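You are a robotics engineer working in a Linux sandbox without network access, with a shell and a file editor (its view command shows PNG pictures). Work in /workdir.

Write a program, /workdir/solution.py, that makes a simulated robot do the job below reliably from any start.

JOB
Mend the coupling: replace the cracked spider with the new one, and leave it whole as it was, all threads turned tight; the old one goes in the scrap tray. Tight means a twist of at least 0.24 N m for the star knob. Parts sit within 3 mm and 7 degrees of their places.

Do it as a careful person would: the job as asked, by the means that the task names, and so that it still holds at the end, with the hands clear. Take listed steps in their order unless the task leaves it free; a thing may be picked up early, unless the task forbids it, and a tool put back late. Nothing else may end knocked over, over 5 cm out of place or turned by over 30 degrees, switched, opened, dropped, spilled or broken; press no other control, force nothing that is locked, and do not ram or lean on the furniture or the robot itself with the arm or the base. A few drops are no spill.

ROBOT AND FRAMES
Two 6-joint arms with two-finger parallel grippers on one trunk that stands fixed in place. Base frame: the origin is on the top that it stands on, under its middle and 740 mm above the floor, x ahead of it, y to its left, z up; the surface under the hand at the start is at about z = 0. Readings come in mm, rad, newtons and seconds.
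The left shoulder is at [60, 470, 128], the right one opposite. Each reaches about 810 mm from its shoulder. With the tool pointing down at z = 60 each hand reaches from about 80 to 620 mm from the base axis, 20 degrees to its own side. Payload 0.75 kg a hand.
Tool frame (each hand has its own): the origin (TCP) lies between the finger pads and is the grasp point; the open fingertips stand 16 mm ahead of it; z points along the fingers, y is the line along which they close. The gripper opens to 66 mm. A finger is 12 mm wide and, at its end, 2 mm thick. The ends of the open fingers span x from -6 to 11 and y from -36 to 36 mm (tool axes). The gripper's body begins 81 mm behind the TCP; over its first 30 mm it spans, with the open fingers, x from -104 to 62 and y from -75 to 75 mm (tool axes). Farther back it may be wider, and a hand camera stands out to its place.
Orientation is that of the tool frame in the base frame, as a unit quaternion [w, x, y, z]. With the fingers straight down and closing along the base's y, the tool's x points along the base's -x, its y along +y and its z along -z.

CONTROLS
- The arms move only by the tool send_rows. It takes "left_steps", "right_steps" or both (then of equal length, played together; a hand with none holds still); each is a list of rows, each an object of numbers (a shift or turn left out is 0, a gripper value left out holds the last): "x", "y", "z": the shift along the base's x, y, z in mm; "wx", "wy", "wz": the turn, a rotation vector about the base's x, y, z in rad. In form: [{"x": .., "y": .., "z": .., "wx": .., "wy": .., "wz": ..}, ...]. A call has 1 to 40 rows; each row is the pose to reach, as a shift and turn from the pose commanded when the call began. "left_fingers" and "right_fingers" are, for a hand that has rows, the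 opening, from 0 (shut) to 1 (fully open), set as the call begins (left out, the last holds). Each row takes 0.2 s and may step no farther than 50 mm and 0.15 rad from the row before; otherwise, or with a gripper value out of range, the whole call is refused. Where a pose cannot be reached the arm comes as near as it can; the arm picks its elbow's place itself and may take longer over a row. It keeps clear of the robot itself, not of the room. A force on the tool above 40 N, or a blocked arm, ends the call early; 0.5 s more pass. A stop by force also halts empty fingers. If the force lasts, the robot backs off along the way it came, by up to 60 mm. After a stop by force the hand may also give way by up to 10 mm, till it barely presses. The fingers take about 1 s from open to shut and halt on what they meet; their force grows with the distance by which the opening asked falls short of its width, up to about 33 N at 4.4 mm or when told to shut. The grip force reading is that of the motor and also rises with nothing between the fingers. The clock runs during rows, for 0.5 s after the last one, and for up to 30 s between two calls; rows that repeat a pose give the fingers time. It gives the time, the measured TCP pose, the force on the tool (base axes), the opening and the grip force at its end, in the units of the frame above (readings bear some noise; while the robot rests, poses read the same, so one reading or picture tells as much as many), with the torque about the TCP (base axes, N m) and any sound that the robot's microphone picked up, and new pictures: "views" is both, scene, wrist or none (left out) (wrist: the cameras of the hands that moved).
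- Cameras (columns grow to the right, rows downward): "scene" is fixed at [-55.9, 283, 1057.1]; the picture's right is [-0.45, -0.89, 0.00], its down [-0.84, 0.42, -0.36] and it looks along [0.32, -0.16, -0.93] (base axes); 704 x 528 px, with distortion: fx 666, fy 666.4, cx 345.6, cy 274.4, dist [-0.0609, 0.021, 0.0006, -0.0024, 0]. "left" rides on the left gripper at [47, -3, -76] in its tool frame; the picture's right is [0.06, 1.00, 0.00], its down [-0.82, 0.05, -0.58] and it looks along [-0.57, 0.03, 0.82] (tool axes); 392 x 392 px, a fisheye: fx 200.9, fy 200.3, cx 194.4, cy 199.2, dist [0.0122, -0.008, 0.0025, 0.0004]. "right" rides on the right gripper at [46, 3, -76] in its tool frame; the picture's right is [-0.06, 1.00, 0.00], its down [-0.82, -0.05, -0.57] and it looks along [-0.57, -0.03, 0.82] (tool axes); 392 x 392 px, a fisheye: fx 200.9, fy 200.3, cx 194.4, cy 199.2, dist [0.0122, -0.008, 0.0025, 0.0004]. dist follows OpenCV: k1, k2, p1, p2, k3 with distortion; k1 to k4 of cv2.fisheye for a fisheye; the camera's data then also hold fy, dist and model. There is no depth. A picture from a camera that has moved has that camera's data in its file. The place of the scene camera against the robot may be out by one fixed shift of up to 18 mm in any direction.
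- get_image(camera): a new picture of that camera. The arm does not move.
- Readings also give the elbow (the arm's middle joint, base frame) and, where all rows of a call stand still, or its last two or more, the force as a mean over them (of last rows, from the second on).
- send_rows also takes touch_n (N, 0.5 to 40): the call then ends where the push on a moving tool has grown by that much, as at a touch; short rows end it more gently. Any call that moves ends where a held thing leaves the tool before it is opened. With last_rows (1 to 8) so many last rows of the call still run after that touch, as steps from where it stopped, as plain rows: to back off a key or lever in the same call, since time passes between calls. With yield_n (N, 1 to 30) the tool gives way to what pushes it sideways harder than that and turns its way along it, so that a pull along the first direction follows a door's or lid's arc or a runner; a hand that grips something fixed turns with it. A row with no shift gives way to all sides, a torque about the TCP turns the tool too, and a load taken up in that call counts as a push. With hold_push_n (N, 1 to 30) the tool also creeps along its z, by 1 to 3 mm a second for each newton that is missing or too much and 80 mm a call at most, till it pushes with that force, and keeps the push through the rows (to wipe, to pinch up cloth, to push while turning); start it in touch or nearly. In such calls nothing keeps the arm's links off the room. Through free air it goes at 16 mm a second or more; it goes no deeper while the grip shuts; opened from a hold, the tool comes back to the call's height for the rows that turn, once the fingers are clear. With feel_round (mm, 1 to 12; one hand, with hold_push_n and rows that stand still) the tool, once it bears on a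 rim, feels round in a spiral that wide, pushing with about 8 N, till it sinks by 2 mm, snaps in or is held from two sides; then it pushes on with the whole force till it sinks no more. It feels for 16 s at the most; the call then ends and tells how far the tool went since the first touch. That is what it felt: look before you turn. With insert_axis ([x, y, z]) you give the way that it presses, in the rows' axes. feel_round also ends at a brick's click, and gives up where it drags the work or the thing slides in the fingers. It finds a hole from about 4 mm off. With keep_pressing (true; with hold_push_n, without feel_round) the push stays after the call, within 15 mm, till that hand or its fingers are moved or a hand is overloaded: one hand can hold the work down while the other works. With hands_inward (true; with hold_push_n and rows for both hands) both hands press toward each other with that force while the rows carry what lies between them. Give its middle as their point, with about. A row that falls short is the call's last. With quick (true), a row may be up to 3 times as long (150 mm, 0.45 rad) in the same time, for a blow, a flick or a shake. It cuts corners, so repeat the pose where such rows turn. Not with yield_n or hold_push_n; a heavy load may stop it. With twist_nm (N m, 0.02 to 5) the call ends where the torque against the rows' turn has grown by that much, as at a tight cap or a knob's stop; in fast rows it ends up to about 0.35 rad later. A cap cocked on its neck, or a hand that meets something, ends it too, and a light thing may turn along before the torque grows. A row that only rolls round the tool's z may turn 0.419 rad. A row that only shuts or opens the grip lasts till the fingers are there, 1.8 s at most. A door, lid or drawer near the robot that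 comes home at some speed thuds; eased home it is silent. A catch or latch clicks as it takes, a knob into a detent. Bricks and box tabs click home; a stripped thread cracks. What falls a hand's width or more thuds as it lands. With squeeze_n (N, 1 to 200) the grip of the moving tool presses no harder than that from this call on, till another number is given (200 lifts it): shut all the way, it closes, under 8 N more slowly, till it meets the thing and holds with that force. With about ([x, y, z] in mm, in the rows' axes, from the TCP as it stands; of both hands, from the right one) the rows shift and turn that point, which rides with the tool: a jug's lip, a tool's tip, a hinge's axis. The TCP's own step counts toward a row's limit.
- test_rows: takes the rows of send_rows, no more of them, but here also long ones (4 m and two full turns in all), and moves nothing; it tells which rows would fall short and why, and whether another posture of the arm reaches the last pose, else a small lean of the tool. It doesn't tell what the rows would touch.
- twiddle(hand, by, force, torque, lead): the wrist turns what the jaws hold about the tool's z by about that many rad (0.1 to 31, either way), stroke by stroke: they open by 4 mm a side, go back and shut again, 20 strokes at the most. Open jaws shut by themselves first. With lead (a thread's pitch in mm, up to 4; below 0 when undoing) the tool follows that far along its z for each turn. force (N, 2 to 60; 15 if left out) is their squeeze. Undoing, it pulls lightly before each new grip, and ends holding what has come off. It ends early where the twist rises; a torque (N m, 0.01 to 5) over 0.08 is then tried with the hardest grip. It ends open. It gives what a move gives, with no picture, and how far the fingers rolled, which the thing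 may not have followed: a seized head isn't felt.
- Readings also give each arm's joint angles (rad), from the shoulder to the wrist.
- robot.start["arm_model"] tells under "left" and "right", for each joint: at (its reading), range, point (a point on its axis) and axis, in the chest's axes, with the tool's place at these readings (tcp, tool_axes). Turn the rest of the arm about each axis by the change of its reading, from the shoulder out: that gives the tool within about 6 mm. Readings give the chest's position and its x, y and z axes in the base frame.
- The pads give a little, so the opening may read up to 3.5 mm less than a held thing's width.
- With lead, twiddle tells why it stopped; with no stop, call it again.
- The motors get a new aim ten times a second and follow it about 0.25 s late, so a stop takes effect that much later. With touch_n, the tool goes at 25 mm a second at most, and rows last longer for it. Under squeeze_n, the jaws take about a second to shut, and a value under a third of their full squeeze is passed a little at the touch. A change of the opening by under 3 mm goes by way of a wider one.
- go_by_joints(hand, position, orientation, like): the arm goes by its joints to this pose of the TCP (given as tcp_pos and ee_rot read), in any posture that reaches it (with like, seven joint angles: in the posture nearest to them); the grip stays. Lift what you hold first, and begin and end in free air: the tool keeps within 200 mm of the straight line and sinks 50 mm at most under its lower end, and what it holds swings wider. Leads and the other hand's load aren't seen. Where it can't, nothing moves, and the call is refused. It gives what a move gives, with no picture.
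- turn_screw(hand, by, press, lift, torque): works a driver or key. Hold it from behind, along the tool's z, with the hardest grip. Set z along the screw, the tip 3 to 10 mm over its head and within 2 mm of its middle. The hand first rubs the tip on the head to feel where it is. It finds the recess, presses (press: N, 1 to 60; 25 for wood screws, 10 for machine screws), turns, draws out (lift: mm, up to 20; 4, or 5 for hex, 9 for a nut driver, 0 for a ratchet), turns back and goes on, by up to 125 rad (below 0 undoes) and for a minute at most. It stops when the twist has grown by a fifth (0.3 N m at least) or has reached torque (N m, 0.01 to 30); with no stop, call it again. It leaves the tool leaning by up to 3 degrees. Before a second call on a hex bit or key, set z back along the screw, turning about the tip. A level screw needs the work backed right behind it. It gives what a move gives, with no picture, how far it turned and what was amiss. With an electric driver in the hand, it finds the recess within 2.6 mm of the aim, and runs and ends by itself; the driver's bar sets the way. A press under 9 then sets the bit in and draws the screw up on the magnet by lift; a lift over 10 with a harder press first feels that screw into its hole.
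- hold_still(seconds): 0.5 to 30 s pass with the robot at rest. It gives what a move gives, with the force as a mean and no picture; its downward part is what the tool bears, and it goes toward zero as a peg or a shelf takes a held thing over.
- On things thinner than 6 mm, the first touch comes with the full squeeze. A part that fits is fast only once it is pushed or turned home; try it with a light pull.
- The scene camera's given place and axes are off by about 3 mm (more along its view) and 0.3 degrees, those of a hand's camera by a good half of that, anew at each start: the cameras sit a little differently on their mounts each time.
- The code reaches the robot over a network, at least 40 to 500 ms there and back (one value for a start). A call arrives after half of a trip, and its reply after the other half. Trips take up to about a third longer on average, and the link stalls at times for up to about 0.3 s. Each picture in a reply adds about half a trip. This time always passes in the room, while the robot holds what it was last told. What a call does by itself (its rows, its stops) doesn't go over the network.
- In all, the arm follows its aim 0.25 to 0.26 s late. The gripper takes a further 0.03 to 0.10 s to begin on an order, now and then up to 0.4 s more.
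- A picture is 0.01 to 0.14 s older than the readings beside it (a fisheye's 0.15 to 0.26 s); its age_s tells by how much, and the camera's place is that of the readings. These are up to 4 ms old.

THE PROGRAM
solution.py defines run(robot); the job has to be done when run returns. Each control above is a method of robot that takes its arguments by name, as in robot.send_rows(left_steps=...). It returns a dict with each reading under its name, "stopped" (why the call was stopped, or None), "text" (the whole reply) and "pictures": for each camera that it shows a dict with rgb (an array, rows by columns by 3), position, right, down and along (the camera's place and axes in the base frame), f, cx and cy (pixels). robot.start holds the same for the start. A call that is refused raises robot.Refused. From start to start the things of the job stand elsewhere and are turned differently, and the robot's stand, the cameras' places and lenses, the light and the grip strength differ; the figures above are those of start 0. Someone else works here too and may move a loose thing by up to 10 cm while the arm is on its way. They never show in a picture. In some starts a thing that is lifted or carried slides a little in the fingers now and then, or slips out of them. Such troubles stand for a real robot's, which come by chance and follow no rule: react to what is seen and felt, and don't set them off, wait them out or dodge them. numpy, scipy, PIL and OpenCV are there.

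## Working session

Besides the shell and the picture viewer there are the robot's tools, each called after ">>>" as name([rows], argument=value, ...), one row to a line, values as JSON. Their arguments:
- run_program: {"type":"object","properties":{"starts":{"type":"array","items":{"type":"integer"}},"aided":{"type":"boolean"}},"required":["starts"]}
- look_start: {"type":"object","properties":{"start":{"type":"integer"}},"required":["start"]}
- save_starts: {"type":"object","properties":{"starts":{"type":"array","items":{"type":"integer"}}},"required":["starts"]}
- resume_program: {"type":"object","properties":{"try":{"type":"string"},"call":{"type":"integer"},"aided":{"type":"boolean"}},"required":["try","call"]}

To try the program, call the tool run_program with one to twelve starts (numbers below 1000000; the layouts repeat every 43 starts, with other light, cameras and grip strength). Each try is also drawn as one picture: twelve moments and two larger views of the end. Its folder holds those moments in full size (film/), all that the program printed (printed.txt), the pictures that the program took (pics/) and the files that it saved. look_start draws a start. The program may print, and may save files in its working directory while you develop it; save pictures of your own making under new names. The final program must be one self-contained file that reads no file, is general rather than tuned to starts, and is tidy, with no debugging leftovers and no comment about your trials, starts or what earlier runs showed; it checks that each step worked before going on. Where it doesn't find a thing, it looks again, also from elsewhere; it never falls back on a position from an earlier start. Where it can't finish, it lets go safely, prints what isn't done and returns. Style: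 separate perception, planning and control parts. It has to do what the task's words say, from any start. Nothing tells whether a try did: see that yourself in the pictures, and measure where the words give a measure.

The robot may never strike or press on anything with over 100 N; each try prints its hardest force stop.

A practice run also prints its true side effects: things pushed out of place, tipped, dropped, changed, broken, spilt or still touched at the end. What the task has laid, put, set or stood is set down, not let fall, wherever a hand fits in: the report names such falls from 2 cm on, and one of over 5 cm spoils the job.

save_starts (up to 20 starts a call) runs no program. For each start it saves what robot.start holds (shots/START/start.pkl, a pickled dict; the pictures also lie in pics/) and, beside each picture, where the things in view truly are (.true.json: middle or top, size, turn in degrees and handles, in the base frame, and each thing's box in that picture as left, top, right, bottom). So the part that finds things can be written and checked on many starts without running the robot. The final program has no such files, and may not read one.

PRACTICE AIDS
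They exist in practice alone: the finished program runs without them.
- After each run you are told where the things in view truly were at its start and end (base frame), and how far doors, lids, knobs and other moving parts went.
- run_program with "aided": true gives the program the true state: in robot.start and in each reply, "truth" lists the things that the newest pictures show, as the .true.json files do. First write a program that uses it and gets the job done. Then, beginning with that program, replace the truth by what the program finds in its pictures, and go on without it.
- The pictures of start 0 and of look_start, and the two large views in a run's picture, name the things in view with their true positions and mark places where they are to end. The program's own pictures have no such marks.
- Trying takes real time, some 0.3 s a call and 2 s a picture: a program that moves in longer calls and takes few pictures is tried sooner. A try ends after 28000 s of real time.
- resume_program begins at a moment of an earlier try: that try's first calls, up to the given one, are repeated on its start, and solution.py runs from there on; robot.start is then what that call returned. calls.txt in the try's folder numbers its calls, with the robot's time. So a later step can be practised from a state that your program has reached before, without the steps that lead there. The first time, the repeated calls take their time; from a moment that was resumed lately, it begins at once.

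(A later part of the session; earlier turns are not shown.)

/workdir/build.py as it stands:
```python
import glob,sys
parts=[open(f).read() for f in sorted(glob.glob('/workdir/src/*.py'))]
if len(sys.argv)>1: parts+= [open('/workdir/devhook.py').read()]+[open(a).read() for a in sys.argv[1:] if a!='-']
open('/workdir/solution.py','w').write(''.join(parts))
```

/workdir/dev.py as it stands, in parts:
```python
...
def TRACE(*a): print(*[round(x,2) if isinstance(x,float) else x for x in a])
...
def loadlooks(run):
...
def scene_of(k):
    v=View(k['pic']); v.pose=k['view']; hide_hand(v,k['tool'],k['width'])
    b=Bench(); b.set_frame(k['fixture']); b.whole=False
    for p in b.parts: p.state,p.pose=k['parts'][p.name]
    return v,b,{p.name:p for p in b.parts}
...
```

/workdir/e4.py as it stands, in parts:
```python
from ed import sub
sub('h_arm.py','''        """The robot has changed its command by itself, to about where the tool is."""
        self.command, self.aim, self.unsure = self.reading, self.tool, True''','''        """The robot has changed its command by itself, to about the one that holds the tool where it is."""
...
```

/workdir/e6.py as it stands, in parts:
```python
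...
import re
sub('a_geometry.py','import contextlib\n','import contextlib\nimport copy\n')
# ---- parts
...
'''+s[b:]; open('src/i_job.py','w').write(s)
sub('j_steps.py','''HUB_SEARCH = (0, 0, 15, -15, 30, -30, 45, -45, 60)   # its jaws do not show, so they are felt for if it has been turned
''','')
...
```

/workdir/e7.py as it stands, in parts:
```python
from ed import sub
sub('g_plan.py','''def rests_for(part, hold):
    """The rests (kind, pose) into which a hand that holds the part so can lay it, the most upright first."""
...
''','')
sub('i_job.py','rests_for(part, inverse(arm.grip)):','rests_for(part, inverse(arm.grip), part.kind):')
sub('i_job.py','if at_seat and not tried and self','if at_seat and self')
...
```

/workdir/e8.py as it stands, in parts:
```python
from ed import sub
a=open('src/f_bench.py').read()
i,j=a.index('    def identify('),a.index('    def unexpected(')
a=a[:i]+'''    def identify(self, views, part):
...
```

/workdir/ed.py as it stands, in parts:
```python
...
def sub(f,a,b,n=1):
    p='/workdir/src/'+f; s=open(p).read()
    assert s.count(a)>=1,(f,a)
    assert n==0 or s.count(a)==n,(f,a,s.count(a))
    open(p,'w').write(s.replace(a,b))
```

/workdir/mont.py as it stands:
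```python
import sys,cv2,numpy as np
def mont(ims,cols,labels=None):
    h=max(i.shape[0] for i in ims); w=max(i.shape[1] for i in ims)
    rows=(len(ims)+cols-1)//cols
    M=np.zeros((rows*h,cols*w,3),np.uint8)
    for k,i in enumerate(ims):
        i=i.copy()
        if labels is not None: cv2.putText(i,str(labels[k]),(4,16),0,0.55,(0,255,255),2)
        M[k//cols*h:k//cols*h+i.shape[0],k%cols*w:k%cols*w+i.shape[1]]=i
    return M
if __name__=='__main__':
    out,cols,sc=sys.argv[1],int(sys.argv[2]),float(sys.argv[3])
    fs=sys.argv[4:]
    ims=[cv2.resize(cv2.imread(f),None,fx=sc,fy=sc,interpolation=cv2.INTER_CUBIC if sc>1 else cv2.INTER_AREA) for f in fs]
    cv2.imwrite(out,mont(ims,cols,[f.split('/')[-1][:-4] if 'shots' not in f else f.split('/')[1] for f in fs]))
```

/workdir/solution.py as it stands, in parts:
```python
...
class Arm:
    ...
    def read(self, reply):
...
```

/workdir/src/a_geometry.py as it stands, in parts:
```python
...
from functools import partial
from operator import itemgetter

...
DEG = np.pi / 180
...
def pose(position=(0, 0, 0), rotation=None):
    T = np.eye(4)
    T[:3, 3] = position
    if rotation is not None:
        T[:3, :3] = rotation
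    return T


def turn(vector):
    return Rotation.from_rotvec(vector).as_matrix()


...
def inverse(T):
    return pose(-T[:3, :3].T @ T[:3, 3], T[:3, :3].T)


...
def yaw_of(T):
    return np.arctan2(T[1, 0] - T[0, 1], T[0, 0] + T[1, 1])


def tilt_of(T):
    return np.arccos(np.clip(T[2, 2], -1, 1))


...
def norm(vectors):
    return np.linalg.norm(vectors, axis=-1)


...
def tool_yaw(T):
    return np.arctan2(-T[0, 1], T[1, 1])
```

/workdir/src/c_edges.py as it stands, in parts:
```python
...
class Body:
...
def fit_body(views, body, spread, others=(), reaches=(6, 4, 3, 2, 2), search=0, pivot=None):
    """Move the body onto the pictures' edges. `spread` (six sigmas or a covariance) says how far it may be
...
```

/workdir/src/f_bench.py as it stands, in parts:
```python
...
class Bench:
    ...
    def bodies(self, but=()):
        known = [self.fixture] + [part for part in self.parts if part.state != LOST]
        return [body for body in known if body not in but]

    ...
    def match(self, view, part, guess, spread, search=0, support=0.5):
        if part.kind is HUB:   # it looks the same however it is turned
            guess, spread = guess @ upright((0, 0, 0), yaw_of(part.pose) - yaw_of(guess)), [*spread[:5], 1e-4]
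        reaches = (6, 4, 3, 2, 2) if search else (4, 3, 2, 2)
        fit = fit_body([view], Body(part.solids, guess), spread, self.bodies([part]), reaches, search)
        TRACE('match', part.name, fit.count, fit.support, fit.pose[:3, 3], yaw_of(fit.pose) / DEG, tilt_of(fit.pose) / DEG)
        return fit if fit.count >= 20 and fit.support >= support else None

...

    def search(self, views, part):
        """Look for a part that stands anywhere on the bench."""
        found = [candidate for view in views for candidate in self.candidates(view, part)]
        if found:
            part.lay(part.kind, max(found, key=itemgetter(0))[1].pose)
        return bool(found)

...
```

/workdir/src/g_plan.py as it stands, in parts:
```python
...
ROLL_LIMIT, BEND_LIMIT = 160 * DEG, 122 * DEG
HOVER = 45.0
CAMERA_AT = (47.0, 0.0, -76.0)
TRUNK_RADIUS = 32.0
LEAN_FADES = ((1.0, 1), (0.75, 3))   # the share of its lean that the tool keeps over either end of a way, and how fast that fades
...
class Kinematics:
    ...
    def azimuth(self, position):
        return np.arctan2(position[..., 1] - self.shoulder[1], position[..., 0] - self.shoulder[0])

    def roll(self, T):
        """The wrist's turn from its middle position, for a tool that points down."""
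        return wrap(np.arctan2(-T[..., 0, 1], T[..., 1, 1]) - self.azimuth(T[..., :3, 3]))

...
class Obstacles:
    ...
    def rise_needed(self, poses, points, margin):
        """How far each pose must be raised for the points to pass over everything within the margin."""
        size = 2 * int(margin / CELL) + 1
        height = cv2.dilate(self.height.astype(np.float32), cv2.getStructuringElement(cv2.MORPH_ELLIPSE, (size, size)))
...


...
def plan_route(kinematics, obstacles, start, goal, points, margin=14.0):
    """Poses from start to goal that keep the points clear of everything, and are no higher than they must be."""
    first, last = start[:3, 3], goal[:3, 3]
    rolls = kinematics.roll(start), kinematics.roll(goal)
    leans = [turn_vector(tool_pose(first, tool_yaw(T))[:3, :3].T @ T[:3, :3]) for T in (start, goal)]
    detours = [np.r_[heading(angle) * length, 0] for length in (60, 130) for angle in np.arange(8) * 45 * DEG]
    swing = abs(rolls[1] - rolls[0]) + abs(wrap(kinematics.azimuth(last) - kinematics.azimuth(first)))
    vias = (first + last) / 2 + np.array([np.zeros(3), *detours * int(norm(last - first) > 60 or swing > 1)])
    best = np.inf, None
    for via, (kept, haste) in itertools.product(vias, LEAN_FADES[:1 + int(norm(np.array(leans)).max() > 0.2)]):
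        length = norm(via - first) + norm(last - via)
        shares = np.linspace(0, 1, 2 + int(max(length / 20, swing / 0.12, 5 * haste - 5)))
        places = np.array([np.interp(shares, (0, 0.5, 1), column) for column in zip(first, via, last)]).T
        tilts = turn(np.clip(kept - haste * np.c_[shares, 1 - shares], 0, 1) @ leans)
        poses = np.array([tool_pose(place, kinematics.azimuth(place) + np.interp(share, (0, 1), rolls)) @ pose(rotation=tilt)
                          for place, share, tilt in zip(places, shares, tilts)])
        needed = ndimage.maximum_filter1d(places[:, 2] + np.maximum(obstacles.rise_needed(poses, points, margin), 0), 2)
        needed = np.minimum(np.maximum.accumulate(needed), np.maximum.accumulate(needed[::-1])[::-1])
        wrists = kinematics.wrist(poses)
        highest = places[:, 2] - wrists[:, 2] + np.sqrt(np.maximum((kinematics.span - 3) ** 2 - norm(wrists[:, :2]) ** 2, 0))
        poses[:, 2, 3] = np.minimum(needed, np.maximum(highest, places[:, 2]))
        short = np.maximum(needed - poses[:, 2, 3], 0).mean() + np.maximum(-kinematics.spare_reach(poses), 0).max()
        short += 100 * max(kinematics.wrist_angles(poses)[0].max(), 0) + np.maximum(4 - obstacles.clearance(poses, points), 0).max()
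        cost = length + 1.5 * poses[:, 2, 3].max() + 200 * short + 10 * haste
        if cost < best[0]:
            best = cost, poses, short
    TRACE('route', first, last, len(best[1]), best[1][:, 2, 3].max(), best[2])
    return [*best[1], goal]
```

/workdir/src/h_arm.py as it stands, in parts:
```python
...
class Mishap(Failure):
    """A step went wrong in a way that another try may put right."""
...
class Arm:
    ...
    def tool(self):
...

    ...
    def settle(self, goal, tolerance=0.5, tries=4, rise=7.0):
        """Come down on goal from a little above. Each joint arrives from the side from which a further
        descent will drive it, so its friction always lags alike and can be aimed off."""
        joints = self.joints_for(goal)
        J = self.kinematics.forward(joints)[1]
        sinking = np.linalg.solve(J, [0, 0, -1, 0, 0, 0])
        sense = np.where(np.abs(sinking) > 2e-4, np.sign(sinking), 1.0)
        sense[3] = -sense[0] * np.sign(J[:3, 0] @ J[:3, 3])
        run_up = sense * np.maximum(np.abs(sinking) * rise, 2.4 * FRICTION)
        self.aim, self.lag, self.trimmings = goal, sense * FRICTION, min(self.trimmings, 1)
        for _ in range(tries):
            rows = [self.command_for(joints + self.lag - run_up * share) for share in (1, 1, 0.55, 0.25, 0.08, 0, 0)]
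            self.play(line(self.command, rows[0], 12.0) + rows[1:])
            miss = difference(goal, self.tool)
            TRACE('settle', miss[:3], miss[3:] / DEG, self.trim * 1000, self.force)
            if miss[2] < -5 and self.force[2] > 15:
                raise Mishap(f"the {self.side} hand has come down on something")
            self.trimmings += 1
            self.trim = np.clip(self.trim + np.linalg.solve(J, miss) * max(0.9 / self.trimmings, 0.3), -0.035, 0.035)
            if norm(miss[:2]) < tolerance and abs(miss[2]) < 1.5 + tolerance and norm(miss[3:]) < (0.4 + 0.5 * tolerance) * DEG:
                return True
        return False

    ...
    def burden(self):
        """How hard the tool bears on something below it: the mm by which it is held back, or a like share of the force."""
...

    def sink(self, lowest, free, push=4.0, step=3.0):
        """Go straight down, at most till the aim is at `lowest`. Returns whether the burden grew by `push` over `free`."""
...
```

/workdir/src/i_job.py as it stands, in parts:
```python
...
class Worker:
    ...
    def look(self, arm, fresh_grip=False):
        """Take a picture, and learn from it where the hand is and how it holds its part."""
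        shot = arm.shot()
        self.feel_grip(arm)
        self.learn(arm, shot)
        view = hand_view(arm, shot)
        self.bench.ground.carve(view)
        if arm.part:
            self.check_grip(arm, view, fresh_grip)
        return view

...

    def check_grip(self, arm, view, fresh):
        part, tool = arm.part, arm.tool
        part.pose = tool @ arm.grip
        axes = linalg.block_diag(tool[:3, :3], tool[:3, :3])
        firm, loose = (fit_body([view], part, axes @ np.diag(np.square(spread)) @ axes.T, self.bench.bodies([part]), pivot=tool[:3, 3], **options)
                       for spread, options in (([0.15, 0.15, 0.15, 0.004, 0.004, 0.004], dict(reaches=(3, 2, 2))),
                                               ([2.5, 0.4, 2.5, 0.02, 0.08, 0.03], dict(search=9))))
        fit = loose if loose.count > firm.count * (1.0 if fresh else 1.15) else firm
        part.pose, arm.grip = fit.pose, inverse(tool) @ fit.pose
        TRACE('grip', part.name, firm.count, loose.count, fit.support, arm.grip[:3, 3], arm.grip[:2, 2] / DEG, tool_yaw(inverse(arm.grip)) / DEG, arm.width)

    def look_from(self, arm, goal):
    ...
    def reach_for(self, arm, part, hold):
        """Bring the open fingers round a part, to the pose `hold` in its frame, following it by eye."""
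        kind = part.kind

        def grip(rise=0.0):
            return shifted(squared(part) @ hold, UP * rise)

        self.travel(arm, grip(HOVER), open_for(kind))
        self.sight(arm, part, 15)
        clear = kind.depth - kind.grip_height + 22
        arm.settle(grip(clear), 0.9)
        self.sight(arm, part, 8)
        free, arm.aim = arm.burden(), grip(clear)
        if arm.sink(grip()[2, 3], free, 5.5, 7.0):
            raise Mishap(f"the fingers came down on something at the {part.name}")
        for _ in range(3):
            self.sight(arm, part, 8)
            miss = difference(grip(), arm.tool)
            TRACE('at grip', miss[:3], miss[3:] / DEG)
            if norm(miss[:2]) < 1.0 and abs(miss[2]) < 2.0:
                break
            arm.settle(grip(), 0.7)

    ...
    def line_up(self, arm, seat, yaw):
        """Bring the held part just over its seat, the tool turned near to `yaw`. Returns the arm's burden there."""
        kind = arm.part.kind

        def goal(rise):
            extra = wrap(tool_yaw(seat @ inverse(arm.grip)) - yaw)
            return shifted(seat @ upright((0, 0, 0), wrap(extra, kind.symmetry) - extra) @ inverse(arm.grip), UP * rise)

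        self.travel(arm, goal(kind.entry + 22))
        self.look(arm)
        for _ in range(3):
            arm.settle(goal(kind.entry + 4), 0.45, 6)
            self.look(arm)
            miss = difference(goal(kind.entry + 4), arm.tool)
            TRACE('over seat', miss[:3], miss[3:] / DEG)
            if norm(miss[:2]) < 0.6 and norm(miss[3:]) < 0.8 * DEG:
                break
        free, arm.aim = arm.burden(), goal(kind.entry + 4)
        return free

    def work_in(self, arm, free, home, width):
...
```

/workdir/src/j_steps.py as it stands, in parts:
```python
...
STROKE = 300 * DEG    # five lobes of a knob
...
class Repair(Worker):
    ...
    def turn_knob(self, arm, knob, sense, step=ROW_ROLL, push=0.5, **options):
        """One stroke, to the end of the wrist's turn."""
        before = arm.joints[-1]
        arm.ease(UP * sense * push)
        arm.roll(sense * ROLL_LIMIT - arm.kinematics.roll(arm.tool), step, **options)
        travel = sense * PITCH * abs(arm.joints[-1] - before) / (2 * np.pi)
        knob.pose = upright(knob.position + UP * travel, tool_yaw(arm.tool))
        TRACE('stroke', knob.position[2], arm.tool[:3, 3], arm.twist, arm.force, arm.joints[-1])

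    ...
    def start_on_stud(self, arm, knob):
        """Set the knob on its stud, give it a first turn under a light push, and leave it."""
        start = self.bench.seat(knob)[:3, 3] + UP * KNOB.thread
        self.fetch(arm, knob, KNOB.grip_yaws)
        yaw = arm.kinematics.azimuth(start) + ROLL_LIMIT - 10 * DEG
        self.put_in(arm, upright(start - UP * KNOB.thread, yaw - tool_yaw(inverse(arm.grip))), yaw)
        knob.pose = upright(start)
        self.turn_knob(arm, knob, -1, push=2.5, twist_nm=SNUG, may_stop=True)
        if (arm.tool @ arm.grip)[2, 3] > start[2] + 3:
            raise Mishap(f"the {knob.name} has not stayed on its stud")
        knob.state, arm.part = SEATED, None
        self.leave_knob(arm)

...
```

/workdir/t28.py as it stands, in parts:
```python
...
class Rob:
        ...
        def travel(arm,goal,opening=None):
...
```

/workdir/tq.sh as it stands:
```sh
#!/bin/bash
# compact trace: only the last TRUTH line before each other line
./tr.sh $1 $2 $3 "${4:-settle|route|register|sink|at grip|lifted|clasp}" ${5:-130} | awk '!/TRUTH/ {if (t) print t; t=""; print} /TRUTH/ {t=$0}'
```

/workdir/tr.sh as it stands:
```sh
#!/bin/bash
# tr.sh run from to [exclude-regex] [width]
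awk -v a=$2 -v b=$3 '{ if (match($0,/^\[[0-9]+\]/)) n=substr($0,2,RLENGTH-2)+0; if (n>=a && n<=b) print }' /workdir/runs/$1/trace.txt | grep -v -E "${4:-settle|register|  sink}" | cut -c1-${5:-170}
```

```bash
cd /workdir && ./tq.sh 023_start78 318 346 'register|route|sink' 130 | cut -c1-125; ./tq.sh 023_start78 398 470 'register|route|sink|settle|TRUTH|offered' 130 | cut -c1-125 | head -40
```

```text
[319] match bridge 266 0.92 [ 367.08 -100.01   -1.46] -89.66 0.31
[319] at grip [0.49 0.75 0.98] [ 0.3   0.14 -0.03]
[320] clasp bridge 35.8 [-0.2  0.9  5.1]
[321]    TRUTH bearing bridge (365.0, -105.0, 22.0) -90.0 0 [15.0, 28.0]
[321] lifted bridge [-0.23 -0.64 -4.69] [ 0.   0.  -7.8]
[322]    TRUTH bearing bridge (366.0, -105.0, 22.0) -90.0 0 [16.0, 29.0]
[322] grip bridge 234 238 0.93 [-0.97 -0.09 17.84] [0.22 0.02] -179.76 35.8
[323]    TRUTH bearing bridge (261.0, -59.0, 160.0) -93.0 2 [150.0, 170.0]
[324] grip bridge 222 225 0.87 [-0.91 -0.05 17.94] [ 0.27 -0.01] -179.87 35.8
[325]    TRUTH bearing bridge (260.0, -59.0, 157.0) -93.0 2 [149.0, 166.0]
[325] settle [-15.3    8.95   2.8 ] [0.76 0.4  2.92] [0. 0. 0. 0. 0. 0.] [ 4.3 -1.  12.6]
[326]    TRUTH bearing bridge (260.0, -58.0, 158.0) -94.0 2 [148.0, 167.0]
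[326] settle [-15.     8.08   2.4 ] [0.61 0.71 3.1 ] [ 30.19  -2.44  -5.63   9.58  -2.52 -16.01] [ 7.6 -1.3 10.5]
[327]    TRUTH bearing bridge (259.0, -57.0, 158.0) -95.0 2 [148.0, 167.0]
[327] settle [-13.99   6.76   2.56] [0.21 0.47 2.95] [ 35.    -3.48  -8.22  16.12  -2.59 -27.03] [  3.7 -11.9   0.2]
[328]    TRUTH bearing bridge (258.0, -55.0, 158.0) -95.0 2 [148.0, 168.0]
[328] settle [-13.1    5.6    2.47] [0.13 0.55 2.77] [ 35.    -3.94 -10.28  18.53  -0.97 -33.79] [ 6.1 -8.5  0.9]
[329]    TRUTH bearing bridge (257.0, -54.0, 158.0) -97.0 3 [147.0, 168.0]
[329] settle [-11.69   4.66   2.6 ] [0.04 0.31 2.61] [ 35.    -4.75 -11.71  21.19   0.92 -35.  ] [10.1  4.   9.8]
[330]    TRUTH bearing bridge (256.0, -55.0, 158.0) -97.0 3 [147.0, 169.0]
[330] settle [-11.15   5.43   1.58] [0.2  0.13 2.66] [ 35.    -5.91 -12.61  22.52   2.64 -35.  ] [ 7.2 -3.1  2.5]
[331] grip bridge 14 221 0.89 [-0.82 -0.48 18.27] [-2.11  0.38] -175.42 36.3
[331] over seat [-11.33   4.65   2.18] [2.43 0.68 7.11]
[332]    TRUTH bearing bridge (259.0, -55.0, 159.0) -95.0 3 [147.0, 170.0]
[332] settle [-13.54   5.1    0.92] [0.05 0.32 3.58] [ 35.    -6.82 -12.87  23.31   2.35 -35.  ] [ 6.1 -6.5 -0.7]
[333]    TRUTH bearing bridge (258.0, -55.0, 157.0) -96.0 2 [147.0, 167.0]
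[333] settle [-13.14   5.59   2.76] [0.11 0.11 3.12] [ 35.    -9.22 -10.72  25.68   1.82 -35.  ] [9.7 2.5 6.4]
[334]    TRUTH bearing bridge (258.0, -55.0, 158.0) -96.0 3 [147.0, 169.0]
[334] settle [-12.33   5.08   1.55] [-0.14  0.03  2.94] [ 35.   -10.66 -11.32  26.39   2.86 -35.  ] [ 8.5 -1.   2.2]
[335]    TRUTH bearing bridge (258.0, -55.0, 159.0) -96.0 3 [148.0, 171.0]
[335] settle [-12.2    5.77   0.65] [-0.06  0.12  2.85] [ 35.   -11.36 -11.77  26.2    4.12 -35.  ] [ 7.7 -2.2  3.5]
[336]    TRUTH bearing bridge (257.0, -55.0, 159.0) -97.0 3 [148.0, 170.0]
[336] settle [-11.92   5.47   1.26] [-0.06  0.11  2.95] [ 35.   -11.34 -12.5   26.61   4.77 -35.  ] [ 8.4 -0.3  3.6]
[337]    TRUTH bearing bridge (257.0, -55.0, 160.0) -97.0 4 [147.0, 174.0]
[337] settle [-11.51   4.96  -0.52] [-0.15  0.03  2.74] [ 35.   -11.6  -13.37  26.98   5.75 -35.  ] [8.9 0.2 3.4]
[338]    TRUTH bearing bridge (257.0, -54.0, 160.0) -97.0 4 [147.0, 173.0]
[338] grip bridge 21 220 0.89 [-0.47 -0.84 18.8 ] [-6.38  0.46] -171.24 37.4
[338] over seat [-11.53   3.87   0.23] [3.99 0.74 6.86]
[339]    TRUTH bearing bridge (260.0, -56.0, 158.0) -95.0 1 [150.0, 167.0]
[339] settle [-14.55   6.32   2.  ] [-0.13  0.    3.93] [ 35.   -11.78 -12.56  26.8    5.36 -35.  ] [11.3  3.4  3. ]
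[340]    TRUTH bearing bridge (259.0, -58.0, 160.0) -94.0 2 [151.0, 169.0]
[340] settle [-14.15   8.21  -0.04] [ 0.18 -0.11  3.54] [ 35.   -12.55 -14.44  27.24   8.24 -35.  ] [ 9.9 -1.9  4.2]
[341]    TRUTH bearing bridge (260.0, -57.0, 162.0) -94.0 3 [151.0, 173.0]
[341] settle [-14.55   7.52  -1.76] [0.07 0.14 3.36] [ 35.   -12.   -15.18  27.51   6.95 -35.  ] [10.2 -2.7  2.9]
[342]    TRUTH bearing bridge (260.0, -58.0, 161.0) -94.0 3 [151.0, 171.0]
[342] settle [-14.59   7.69  -0.99] [-0.07 -0.2   3.51] [ 35.   -11.34 -14.43  28.72   5.14 -35.  ] [ 6.8 -7.2  1.7]
[343]    TRUTH bearing bridge (260.0, -57.0, 161.0) -94.0 3 [151.0, 171.0]
[343] settle [-14.69   7.41  -0.78] [ 0.08 -0.01  3.36] [ 35.   -10.67 -14.39  27.98   4.01 -35.  ] [ 7.1 -5.5  1.9]
[344]    TRUTH bearing bridge (260.0, -57.0, 160.0) -94.0 2 [150.0, 170.0]
[344] settle [-14.64   7.26   0.  ] [-0.07 -0.19  3.55] [ 35.   -10.53 -13.82  28.44   2.56 -35.  ] [ 5.7 -9.4 -0.7]
[345] grip bridge 130 223 0.91 [ 0.14 -0.8  19.08] [-8.17  0.02] -170.35 37.7
[345] over seat [-14.7    7.17   0.36] [ 1.68 -0.25  4.33]
[398] grip bridge 12 27 0.12 [ 0.78 -0.61 19.07] [-15.11  -0.62] -170.05 35.7
[398] MISHAP the place for the bridge is not free
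[400] spot bridge 0 4.1 [ 538. -266.] 56.0 16.89
[403] grip bridge 22 30 0.13 [ 1.49 -0.86 18.21] [-14.19  -0.52] -170.35 35.7
[412] match bridge 32 0.15 [ 535.08 -263.44    0.57] -149.71 0.68
[412] match bridge 207 0.95 [ 535.23 -263.17   -0.3 ] 40.62 0.09
[412] fetch bridge [0.24, inf, 0.24]
[412] hold right 40.62 0.0 [ 0.  0. 19.]
[414] match bridge 210 0.97 [ 535.3  -263.72    0.08] -139.43 0.27
[417] match bridge 247 0.95 [ 535.25 -263.36   -0.6 ] -139.42 0.25
[421] match bridge 273 0.95 [ 535.61 -263.32   -0.9 ] -139.44 0.25
[421] at grip [1.2  0.53 0.66] [ 0.12 -0.23 -0.22]
[423] match bridge 275 0.96 [ 535.24 -263.25   -0.82] -139.44 0.14
[423] at grip [0.27 0.1  0.42] [ 0.25 -0.08 -0.01]
[424] clasp bridge 35.6 [2.3 0.7 6. ]
[425] lifted bridge [-0.07 -0.68 -5.43] [ 1.2 -0.7 -7.3]
[426] grip bridge 241 246 0.98 [-0.36 -0.13 18.13] [0.31 0.14] -179.74 35.6
[428] grip bridge 232 232 0.91 [-0.31 -0.09 18.25] [0.36 0.11] -179.74 35.6
[434] grip bridge 231 226 0.91 [-0.5  -0.09 18.27] [0.74 0.11] -179.72 35.6
[434] over seat [-0.25 -0.22  0.44] [-0.44  0.03 -0.13]
[450] match bridge 196 0.92 [244.99 -47.35 126.  ] -89.18 0.46
[450] seated bridge [-0.03 -0.49  1.  ]
[450] STEP screw the left star knob tight 580.8 1037.7
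[450] fetch left star knob [0.07, 0.07, 1.5]
[450] hold left -58.96 0.0 [ 0.  0. 24.]
[453] match left star knob 77 0.83 [174.49 168.28   0.91] -119.54 0.31
[456] match left star knob 96 0.84 [174.24 167.89   0.78] -119.54 0.44
[460] match left star knob 107 0.84 [173.85 167.26   0.52] -119.39 0.57
[460] at grip [ 0.38 -0.05 -0.05] [-0.38 -0.1   0.39]
[461] clasp left star knob 30.5 [0.6 0.6 3.8]
[462] lifted left star knob [ 1.14 -2.84  1.14] [ 0.9  0.1 -6.3]
[463] grip left star knob 58 63 0.85 [ 0.05 -0.23 24.04] [-2.05  0.04] 59.55 30.5
[465] grip left star knob 52 60 0.81 [-0.63  0.11 23.91] [ 0.61 -0.35] 59.74 30.5
```

```bash
cd /workdir && grep -E "^\[(32[1-5])\]" runs/023_start78/trace.txt | cut -c1-170; python3 - <<'E'
import pickle,numpy as np
np.set_printoptions(precision=2,suppress=True,linewidth=200)
f=open('runs/023_start78/log.pkl','rb'); pickle.load(f); L=[]
try:
    while 1: L.append(pickle.load(f))
except EOFError: pass
for i in range(320,325):
    n,k,r=L[i]; rows=k.get('right_steps'); print(i+1,n,len(rows) if rows else '',r['clock'],{a:b for a,b in k.items() if 'steps' not in a},r['right_tcp_pos'],np.array(r['right_joint angles']),r['right_wrist_force'],r['stopped'])
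    if i==322: print(np.array([[x[c] for c in ('x','y','z','wx','wy','wz')] for x in rows]))
E
```

```text
[321]    TRUTH bearing bridge (365.0, -105.0, 22.0) -90.0 0 [15.0, 28.0]
[321] lifted bridge [-0.23 -0.64 -4.69] [ 0.   0.  -7.8]
[322]    TRUTH bearing bridge (366.0, -105.0, 22.0) -90.0 0 [16.0, 29.0]
[322] register 51 0.74 1.0 [-0.56 -0.22 -0.05  0.    0.02 -0.08]
[322] grip bridge 234 238 0.93 [-0.97 -0.09 17.84] [0.22 0.02] -179.76 35.8
[322] route [ 366.63 -101.23   32.25] [244.95 -47.76 190.85] 12 190.85 0.0
[323]    TRUTH bearing bridge (261.0, -59.0, 160.0) -93.0 2 [150.0, 170.0]
[324] register 66 0.87 1.17 [-0.78  0.14 -0.44  0.09  0.01  0.12]
[324] grip bridge 222 225 0.87 [-0.91 -0.05 17.94] [ 0.27 -0.01] -179.87 35.8
[325]    TRUTH bearing bridge (260.0, -59.0, 157.0) -93.0 2 [149.0, 166.0]
[325] settle [-15.3    8.95   2.8 ] [0.76 0.4  2.92] [0. 0. 0. 0. 0. 0.] [ 4.3 -1.  12.6]
321 send_rows 8 747.5 {} [371.0, -106.2, 32.2] [ 0.91  0.56  0.    1.42 -0.13  1.2  -0.68] [0.0, 0.0, -7.8] None
322 send_rows 1 748.7 {'views': 'wrist'} [371.3, -105.9, 32.9] [ 0.91  0.56  0.    1.42 -0.13  1.2  -0.68] [1.8, 0.8, -8.1] None
323 send_rows 14 752.9 {} [270.2, -60.5, 171.6] [ 1.15  0.41  0.    1.19 -0.13  1.61 -0.4 ] [6.0, 2.6, -6.1] None
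[[   0.1    -0.49   -1.37   -0.     -0.     -0.  ]
 [ -10.87    3.87   11.13   -0.     -0.     -0.01]
 [ -21.83    8.24   23.91    0.     -0.     -0.01]
 [ -32.79   12.61   46.22    0.     -0.     -0.01]
 [ -43.76   16.97   51.72    0.     -0.     -0.02]
 [ -54.72   21.34   70.21    0.     -0.     -0.02]
 [ -65.68   25.71   97.23    0.     -0.     -0.02]
 [ -76.65   30.07  103.76    0.     -0.     -0.02]
 [ -82.13   32.26  119.74    0.     -0.     -0.02]
 [ -87.61   34.44  135.72    0.     -0.     -0.03]
 [ -98.58   38.81  134.3     0.     -0.     -0.03]
 [-109.54   43.17  132.66    0.     -0.     -0.03]
 [-120.5    47.54  138.88    0.     -0.     -0.03]
 [-120.41   47.05  137.23    0.     -0.     -0.03]]
324 send_rows 1 754.1 {'views': 'wrist'} [270.2, -60.5, 172.0] [ 1.15  0.41  0.    1.19 -0.13  1.61 -0.4 ] [6.1, 2.2, -5.6] None
325 send_rows 7 756.8 {} [269.6, -60.7, 169.2] [ 1.16  0.39  0.    1.24 -0.13  1.56 -0.4 ] [4.3, -1.0, 12.6] None
```

```bash
cd /workdir && cat > t48.py <<'E'
import pickle,numpy as np,glob,re,sys
np.set_printoptions(precision=1,suppress=True,linewidth=200)
rows=[]
for d in sorted(glob.glob('runs/%s_start*'%sys.argv[1])):
    f=open(d+'/looks.pkl','rb'); K={}
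    try:
        while 1:
            k=pickle.load(f); K[k['call']]=k
    except EOFError: pass
    for l in open(d+'/trace.txt'):
        m=re.match(r'\[(\d+)\] route \[([^\]]*)\] \[([^\]]*)\]',l)
        if m and int(m[1])+2 in K:
            k=K[int(m[1])+2]; a=np.array(m[2].split(),float); g=np.array(m[3].split(),float)
            rows.append((k['held'],g[2]-a[2]>30,*(k['tool'][:3,3]-g),d[-7:],m[1]))
for held in (None,'knob','bridge','hub','spider'):
    for up in (False,True):
        e=np.array([r[2:5] for r in rows if r[1]==up and (r[0] is None if held is None else r[0] and held in r[0])])
        if len(e): print(held,'up' if up else 'down',len(e),'z',np.percentile(e[:,2],[0,10,50,90,100]),'xy',np.percentile(np.hypot(e[:,0],e[:,1]),[50,90,100]))
E
python3 t48.py 023
```

```text
None down 122 z [-5.2 -1.6  0.6  3.5  7.3] xy [1.9 4.2 9.8]
None up 32 z [-12.3  -7.3  -0.2   2.4   5.1] xy [1.8 2.9 3.7]
knob down 24 z [-4.4 -2.9 -1.4  1.1  4. ] xy [1.4 2.2 3. ]
knob up 24 z [-8.7 -4.5 -0.6  0.3  3.8] xy [1.8 3.  4.2]
bridge down 12 z [-5.2 -2.4  0.3  1.2  2.4] xy [1.7 3.1 3.3]
bridge up 13 z [-18.  -11.2  -3.7  -1.8  -1.3] xy [ 2.4  3.1 18.1]
hub down 13 z [-5.3 -4.2 -2.6 -1.2 -0.8] xy [1.4 2.7 3.4]
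hub up 12 z [-6.7 -4.5 -2.2 -1.1 -0.7] xy [2.4 3.6 4.3]
spider down 33 z [-5.1 -4.1  0.2  3.2  4.1] xy [1.7 2.9 3.7]
spider up 18 z [-11.8 -10.2  -1.3   1.4   4.8] xy [1.9 3.  4.5]
```

```bash
cd /workdir && cat > t49.py <<'E'
import numpy as np,glob,re,sys,collections
np.set_printoptions(precision=2,suppress=True,linewidth=200)
S=[];G=collections.defaultdict(list);O=[]
for d in sorted(glob.glob('runs/019_start*')+glob.glob('runs/02[123]_start*')):
    for l in open(d+'/trace.txt'):
        m=re.match(r'\[(\d+)\] settle \[([^\]]*)\]',l)
        if m: v=np.array(m[2].split(),float); S.append((np.hypot(*v[:2]),v[2],d[5:],m[1]))
        m=re.match(r'\[(\d+)\] grip ([a-z ]+) (\d+) (\d+) ([\d.]+)',l)
        if m: G[m[2].split()[-1]].append((float(m[5]),max(int(m[3]),int(m[4])),d[5:],m[1]))
print(len(S),np.percentile([s[0] for s in S],[50,90,99,99.5]))
big=collections.defaultdict(list)
for s in S:
    if s[0]>5.5: big[s[2]].append((s[3],round(float(s[0]),1)))
for k,v in big.items(): print(k,v[:5],len(v))
for k,v in G.items():
    print(k,len(v),np.percentile([x[0] for x in v],[1,5,50]),[x for x in v if x[0]<0.45][:10])
E
python3 t49.py
```

```text
4440 [ 0.87  2.23  4.71 13.29]
023_start78 [('325', 17.7), ('326', 17.0), ('327', 15.5), ('328', 14.2), ('329', 12.6)] 30
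knob 486 [0.6  0.68 0.84] []
bridge 257 [0.13 0.66 0.9 ] [(0.37, 82, '022_start25', '466'), (0.39, 87, '022_start25', '468'), (0.18, 30, '022_start28', '545'), (0.09, 23, '023_start78', '376'), (0.1, 25, '023_start78', '381'), (0.12, 27, '023_start78', '398'), (0.13, 30, '023_start78', '403')]
hub 377 [0.13 0.44 0.65] [(0.44, 52, '019_start7', '282'), (0.4, 56, '019_start7', '665'), (0.42, 57, '019_start7', '669'), (0.44, 47, '021_start10', '199'), (0.13, 16, '021_start11', '536'), (0.44, 48, '021_start13', '327'), (0.42, 52, '021_start13', '365'), (0.19, 24, '021_start13', '367'), (0.31, 38, '021_start23', '364'), (0.37, 36, '021_start6', '215')]
spider 398 [0.56 0.81 0.94] []
```

```bash
cd /workdir && python3 - <<'E'
from ed import sub
sub('i_job.py',"""        part, tool = arm.part, arm.tool
        part.pose = tool @ arm.grip
        axes = linalg.block_diag(tool[:3, :3], tool[:3, :3])
        firm, loose = (fit_body([view], part, axes @ np.diag(np.square(spread)) @ axes.T, self.bench.bodies([part]), pivot=tool[:3, 3], **options)
                       for spread, options in (([0.15, 0.15, 0.15, 0.004, 0.004, 0.004], dict(reaches=(3, 2, 2))),
                                               ([2.5, 0.4, 2.5, 0.02, 0.08, 0.03], dict(search=9))))
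        fit = loose if loose.count > firm.count * (1.0 if fresh else 1.15) else firm
        part.pose, arm.grip = fit.pose, inverse(tool) @ fit.pose
        TRACE('grip', part.name, firm.count, loose.count, fit.support, arm.grip[:3, 3], arm.grip[:2, 2] / DEG, tool_yaw(inverse(arm.grip)) / DEG, arm.width)
""","""XXX""")
sub('i_job.py',"""    def check_grip(self, arm, view, fresh):
XXX
""","")
sub('i_job.py',"""            self.check_grip(arm, view, fresh_grip)
""","""            arm.grip = self.bench.measure_grip(view, arm.part, arm.tool, arm.grip, fresh_grip)
""")
sub('f_bench.py',"""    def search(self, views, part):
""","""    def measure_grip(self, view, part, tool, grip, fresh):
        \"\"\"The pose of a held part in the tool frame: as it was, unless the view shows that it has slid or swung in the fingers.\"\"\"
        axes = linalg.block_diag(tool[:3, :3], tool[:3, :3])

        def fitted(spread, swing=(0, 0, 0), **options):
            body = Body(part.solids, tool @ pose(rotation=turn(swing)) @ grip)
            return fit_body([view], body, axes @ np.diag(np.square(spread)) @ axes.T, self.bodies([part]), pivot=tool[:3, 3], **options)

        firm = fitted([0.15, 0.15, 0.15, 0.004, 0.004, 0.004], reaches=(3, 2, 2))
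        slid = partial(fitted, [2.5, 0.4, 2.5, 0.02, 0.08, 0.03], search=9)
        fit = slid()
        if fit.count <= firm.count * (1.0 if fresh else 1.15):
            fit = firm
        if fit.support < 0.4:
            swung = [slid((0, *swing)) for swing in itertools.product((-0.25, 0, 0.25), (-0.15, 0, 0.15))]
            fit = max([fit, *(rival for rival in swung if rival.support > 0.55)], key=attrgetter("count"))
        part.pose = fit.pose
        TRACE('grip', part.name, firm.count, fit.count, fit.support, (inverse(tool) @ fit.pose)[:3, 3], (inverse(tool) @ fit.pose)[:2, 2] / DEG, tool_yaw(inverse(fit.pose) @ tool) / DEG)
        return inverse(tool) @ fit.pose

    def search(self, views, part):
""")
sub('a_geometry.py',"from operator import itemgetter","from operator import attrgetter, itemgetter")
sub('i_job.py',"""        free, arm.aim = arm.burden(), grip(clear)
        if arm.sink(grip()[2, 3], free, 5.5, 7.0):""","""        free, arm.aim = np.maximum(arm.burden(), 0), grip(clear)
        if arm.sink(grip()[2, 3], free, 6.0, 7.0):""")
sub('i_job.py',"self.travel(arm, goal(kind.entry + 22))","self.travel(arm, goal(kind.entry + 28))")
sub('i_job.py',"""                break
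        free, arm.aim = arm.burden(), goal(kind.entry + 4)
""","""                break
        if norm(miss[:2]) > 3.0 or norm(miss[3:]) > 3.5 * DEG:
            raise Mishap(f"the {arm.part.name} could not be lined up with its seat")
        free, arm.aim = arm.burden(), goal(kind.entry + 4)
""")
sub('h_arm.py',"""            if miss[2] < -5 and self.force[2] > 15:
                raise Mishap(f"the {self.side} hand has come down on something")
""","""            if miss[2] < -5 and self.force[2] > 15 or norm(miss[:2]) > 9:
                raise Mishap(f"the {self.side} hand has run into something")
""")
sub('g_plan.py',"np.maximum(obstacles.rise_needed(poses, points, margin), 0), 2)","np.maximum(obstacles.rise_needed(poses, points, margin) + SAG, 0), 2)")
sub('g_plan.py',"HOVER = 45.0\n","HOVER = 45.0\nSAG = 9.0   # by which the tool may trail below a rising way\n")
sub('j_steps.py',"arm.roll(sense * ROLL_LIMIT - arm.kinematics.roll(arm.tool), step, **options)","arm.roll(sense * STROKE / 2 - arm.kinematics.roll(arm.tool), step, **options)")
sub('j_steps.py',"yaw = arm.kinematics.azimuth(start) + ROLL_LIMIT - 10 * DEG","yaw = arm.kinematics.azimuth(start) + STROKE / 2")
E
sed -n '/def look(self/,/def look_from/p' src/i_job.py; cat dev.py | head -60; cat t28.py
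```

```text
    def look(self, arm, fresh_grip=False):
        """Take a picture, and learn from it where the hand is and how it holds its part."""
        shot = arm.shot()
        self.feel_grip(arm)
        self.learn(arm, shot)
        view = hand_view(arm, shot)
        self.bench.ground.carve(view)
        if arm.part:
            arm.grip = self.bench.measure_grip(view, arm.part, arm.tool, arm.grip, fresh_grip)
        return view

    def feel_grip(self, arm):
        part = arm.part
        if part and abs(arm.width - part.kind.grip_width) > 7:
            part.pose, part.state, arm.part = arm.tool @ arm.grip, LOST, None
            raise Mishap(f"the {part.name} is no longer in the fingers")

    def look_from(self, arm, goal):
import pickle,sys,glob,json,time,os
for _f in sorted(glob.glob('/workdir/src/*.py')): exec(compile(open(_f).read(),_f,'exec'))
np.set_printoptions(precision=2,suppress=True,linewidth=200)
from mont import mont
def draw(view,bodies,sc=3,others=(),edges=True):
    im=cv2.resize(view.rgb[...,::-1].astype(np.uint8),None,fx=sc,fy=sc,interpolation=cv2.INTER_CUBIC)
    m=cv2.resize(view.open.astype(np.uint8),None,fx=sc,fy=sc,interpolation=cv2.INTER_NEAREST)
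    cs,_=cv2.findContours(m,cv2.RETR_LIST,cv2.CHAIN_APPROX_NONE); cv2.drawContours(im,cs,-1,(255,0,255),1)
    for b in bodies:
        o=outline_of(view,b,[x for x in list(bodies)+list(others) if x is not b])
        if len(o.points)==0: continue
        px,ac=o.in_picture(view,b.pose); off,w=find_edges(view,px,ac,o.steps,2)
        for p,f,ww in zip(px,off,w):
            c=(0,255,0) if ww>0.3 and abs(f)<1 else (0,0,255)
            q=np.rint((p+0.5)*sc-0.5).astype(int); im[max(q[1],0):q[1]+2,max(q[0],0):q[0]+2]=c
    return im
def loadpic(path):
    p=json.load(open(path[:-4]+'.json')); p['rgb']=cv2.imread(path)[...,::-1]; return p
def loadlog(d):
    f=open(glob.glob(f'/workdir/runs/{d}*')[0]+'/log.pkl','rb'); out=[]
    try:
        while True: out.append(pickle.load(f))
    except (EOFError,pickle.UnpicklingError): pass
    return out
def TRACE(*a): print(*[round(x,2) if isinstance(x,float) else x for x in a])
KINDS={'left star knob':KNOB,'right star knob':KNOB,'bridge':BRIDGE,'upper hub':HUB,'cracked spider':OLD_SPIDER,'new spider':NEW_SPIDER,'scrap tray':TRAY}
def fat(r):
    for p in r['pictures'].values():
        if p['rgb'].ndim<3: p['rgb']=cv2.imdecode(p['rgb'],1)
    return r
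def loadlooks(run):
    L=loadlog(run+'/..' if False else run) if False else None
    d='/workdir/runs/'+run; out=[]; L=[]
    for name,dst in (('log.pkl',L),('looks.pkl',out)):
        f=open(d+'/'+name,'rb')
        try:
            while True: dst.append(pickle.load(f))
        except (EOFError,pickle.UnpicklingError): pass
    for k in out: r=L[k['call']][2]; k['pic']=fat(r)['pictures'][k['side']]; k['truth']=r.get('truth'); k['run']=run
    return out
def scene_of(k):
    v=View(k['pic']); v.pose=k['view']; hide_hand(v,k['tool'],k['width'])
    b=Bench(); b.set_frame(k['fixture']); b.whole=False
    for p in b.parts: p.state,p.pose=k['parts'][p.name]
    return v,b,{p.name:p for p in b.parts}
def crop(im,v,point,size,sc=3):
    x,y=(v.project(point)[0]*sc).astype(int); im=cv2.copyMakeBorder(im,size,size,size,size,cv2.BORDER_CONSTANT); return im[y+size//2:y+size//2+size,x+size//2:x+size//2+size]
from dev import *
import dev, multiprocessing as mp
dev.TRACE=lambda *a:None
class Rob:
    Refused=KeyError
def one(job):
    run,seed=job
    rng=np.random.default_rng(seed); cv2.setNumThreads(1)
    K=loadlooks(run); start=loadlog(run)[0]
    ks=[k for k in K if k['parts']['upper hub'][0]=='loose' and k['parts']['cracked spider'][0]=='loose']
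    k=ks[0]; g=[x for x in K if x['ground'] is not None and x['call']<=k['call']][-1]['ground']
    out=[]
    for trial in range(4):
        r=Rob(); r.start=start; W=Repair(r); v,b,P=scene_of(k); W.bench=b; b.ground.height[:len(g)]=g
        part=P['upper hub'] if trial<2 else P['right star knob']
        kind=part.kinds[1:][rng.integers(len(part.kinds)-1)]
        O=Obstacles(b,[part])
        while True:
            T=upright([*(b.fixture.pose[:2,3]+rng.normal(0,130,2)),0],rng.uniform(0,6.3))@kind.rest
            if O.clearance(T,part_points(kind))>2 and T[0,3]>30: break
        part.lay(kind,T); log=[f'{run[9:]} {part.name[-4:]} {tilt_of(T)/DEG:.0f} at {(T[:2,3]-b.fixture.pose[:2,3]).round()} looks {len(plan_looks(b,W.nearest_arm(part.middle).kinematics,part.middle,slant_offsets(part),b.bodies([part])))}:']
        def pick_up(arm,part,hold):
            arm.part,arm.grip,part.state=part,inverse(hold),HELD; log.append(f'{arm.side[0]}{180-tilt_of(squared(part)@hold)/DEG:.0f}')
            W.at=shifted(squared(part)@hold,UP*20)
        def travel(arm,goal,opening=None):
            pts=np.vstack([hand_points(50),apply(arm.grip,part_points(arm.part.kind))])
            R=plan_route(arm.kinematics,Obstacles(b),W.at,goal,pts); s=arm.kinematics.wrist_angles(np.array(R))[0].max()
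            if s>0.02: log.append(f'STRAIN{s:.2f}')
        def lower(arm,place):
            kk=min(part.kinds,key=lambda q:abs(tilt_of(q.rest)-tilt_of(place))); arm.part=None
            if kk.fallen: place=upright([*apply(place,kk.solids[0].centre)[:2],0],np.arctan2(place[1,2],place[0,2]) if tilt_of(place)<3 else yaw_of(place@inverse(kk.rest)))@kk.rest
            part.lay(kk,place); log.append(f'>{tilt_of(place)/DEG:.0f}')
        W.pick_up,W.travel,W.lower,W.look=pick_up,travel,lower,lambda arm:None; b.unexpected=lambda *a:[]
        t=time.time()
        try:
            arm=W.at_axis()[0] if trial<2 else W.nearest_arm(b.seat(part)[:3,3]+UP*60)
            W.fetch(arm,part,np.arange(3)*120*DEG if trial<2 else KNOB.grip_yaws)
        except Failure as e: log.append('FAIL '+str(e))
        out.append(' '.join(log)+f' ({time.time()-t:.0f}s)')
    return out
if __name__=='__main__':
    runs=[d[5:] for d in sorted(glob.glob('runs/019_*'))]
    with mp.Pool(2) as p:
        for o in p.imap(one,[(r,i+int(sys.argv[1])) for i,r in enumerate(runs)]): print('\n'.join(o))
```

```bash
cd /workdir && cat > t50.py <<'E'
from dev import *
for run,calls in (('023_start78',(376,381,398)),('022_start28',(545,)),('022_start25',(466,)),('021_start11',(536,)),('021_start13',(367,)),('021_start23',(364,))):
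    K=loadlooks(run)
    for c in calls:
        i=[n for n,k in enumerate(K) if k['call']==c][0]; k=K[i]; v,b,P=scene_of(k); part=P[k['held']]
        t=[(x['centre'],x['yaw'],x['tilt']) for x in k['truth'] if k['held'].split()[-1] in x['name']]
        print(run,c,k['width'],t); b.measure_grip(v,part,k['tool'],K[i-1]['grip'],False); print('   ',part.middle,yaw_of(part.pose)/DEG,tilt_of(part.pose)/DEG)
E
python3 t50.py
```

```text
023_start78 376 35.7 [([240.0, -49.0, 159.0], -79.0, 1)]
grip bridge 20 207 0.87 [ 2.09 -0.24 19.02] [-17.59   0.97] -179.29
    [239.11 -45.2  159.63] -78.25899873923102 1.3122111498707263
023_start78 381 35.7 [([245.0, -51.0, 159.0], -80.0, 0)]
grip bridge 23 211 0.88 [ 2.04 -0.24 19.09] [-17.89   0.98] -179.3
    [244.24 -47.46 159.53] -79.37169788579037 1.3600267875286176
023_start78 398 35.7 [([364.0, -93.0, 38.0], -79.0, 1)]
grip bridge 12 212 0.88 [ 0.85 -0.04 18.74] [-16.21   0.79] 179.32
    [364.   -86.96  36.55] -78.28251706037385 0.8422000932208736
022_start28 545 35.1 [([255.0, 253.0, 34.0], 3.0, 18)]
grip bridge 14 142 0.88 [-27.25  -0.16  67.96] [-41.52  -1.59] 0.3
    [265.72 254.98  34.75] 2.6490829709698036 17.83298358308546
022_start25 466 35.5 [([90.0, 89.0, 27.0], -100.0, 180)]
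grip bridge 10 10 0.05 [ 0.33 -0.23 35.37] [-0.7   1.04] -120.17
    [90.73 75.79 11.89] 19.19433523281381 27.608844658207747
021_start11 536 51.5 [([35.0, -183.0, 84.0], -46.0, 3)]
grip upper hub 10 19 0.12 [17.23 -0.32 21.83] [-39.65   0.46] 0.23
    [  47.03 -180.45   63.94] 150.50281440089307 1.491476885776415
021_start13 367 51.1 [([339.0, 355.0, 82.0], -155.0, 8)]
grip upper hub 16 35 0.22 [18.12 -0.03 25.37] [-42.21  -0.62] 0.77
    [343.19 347.3   67.99] 30.64748989958008 5.8093999158256935
021_start23 364 51.0 [([147.0, 197.0, 46.0], -60.0, 90)]
grip upper hub 1 22 0.17 [ 0.54 -0.45 22.16] [1.76 2.4 ] -120.06
    [136.2  191.56  47.07] 151.61494383293635 39.79862495836536
```

```bash
cd /workdir && python3 build.py - && python3 -c "import ast;ast.parse(open('solution.py').read())" && cp solution.py bak/sol024.py
```

```text
(no output)
```

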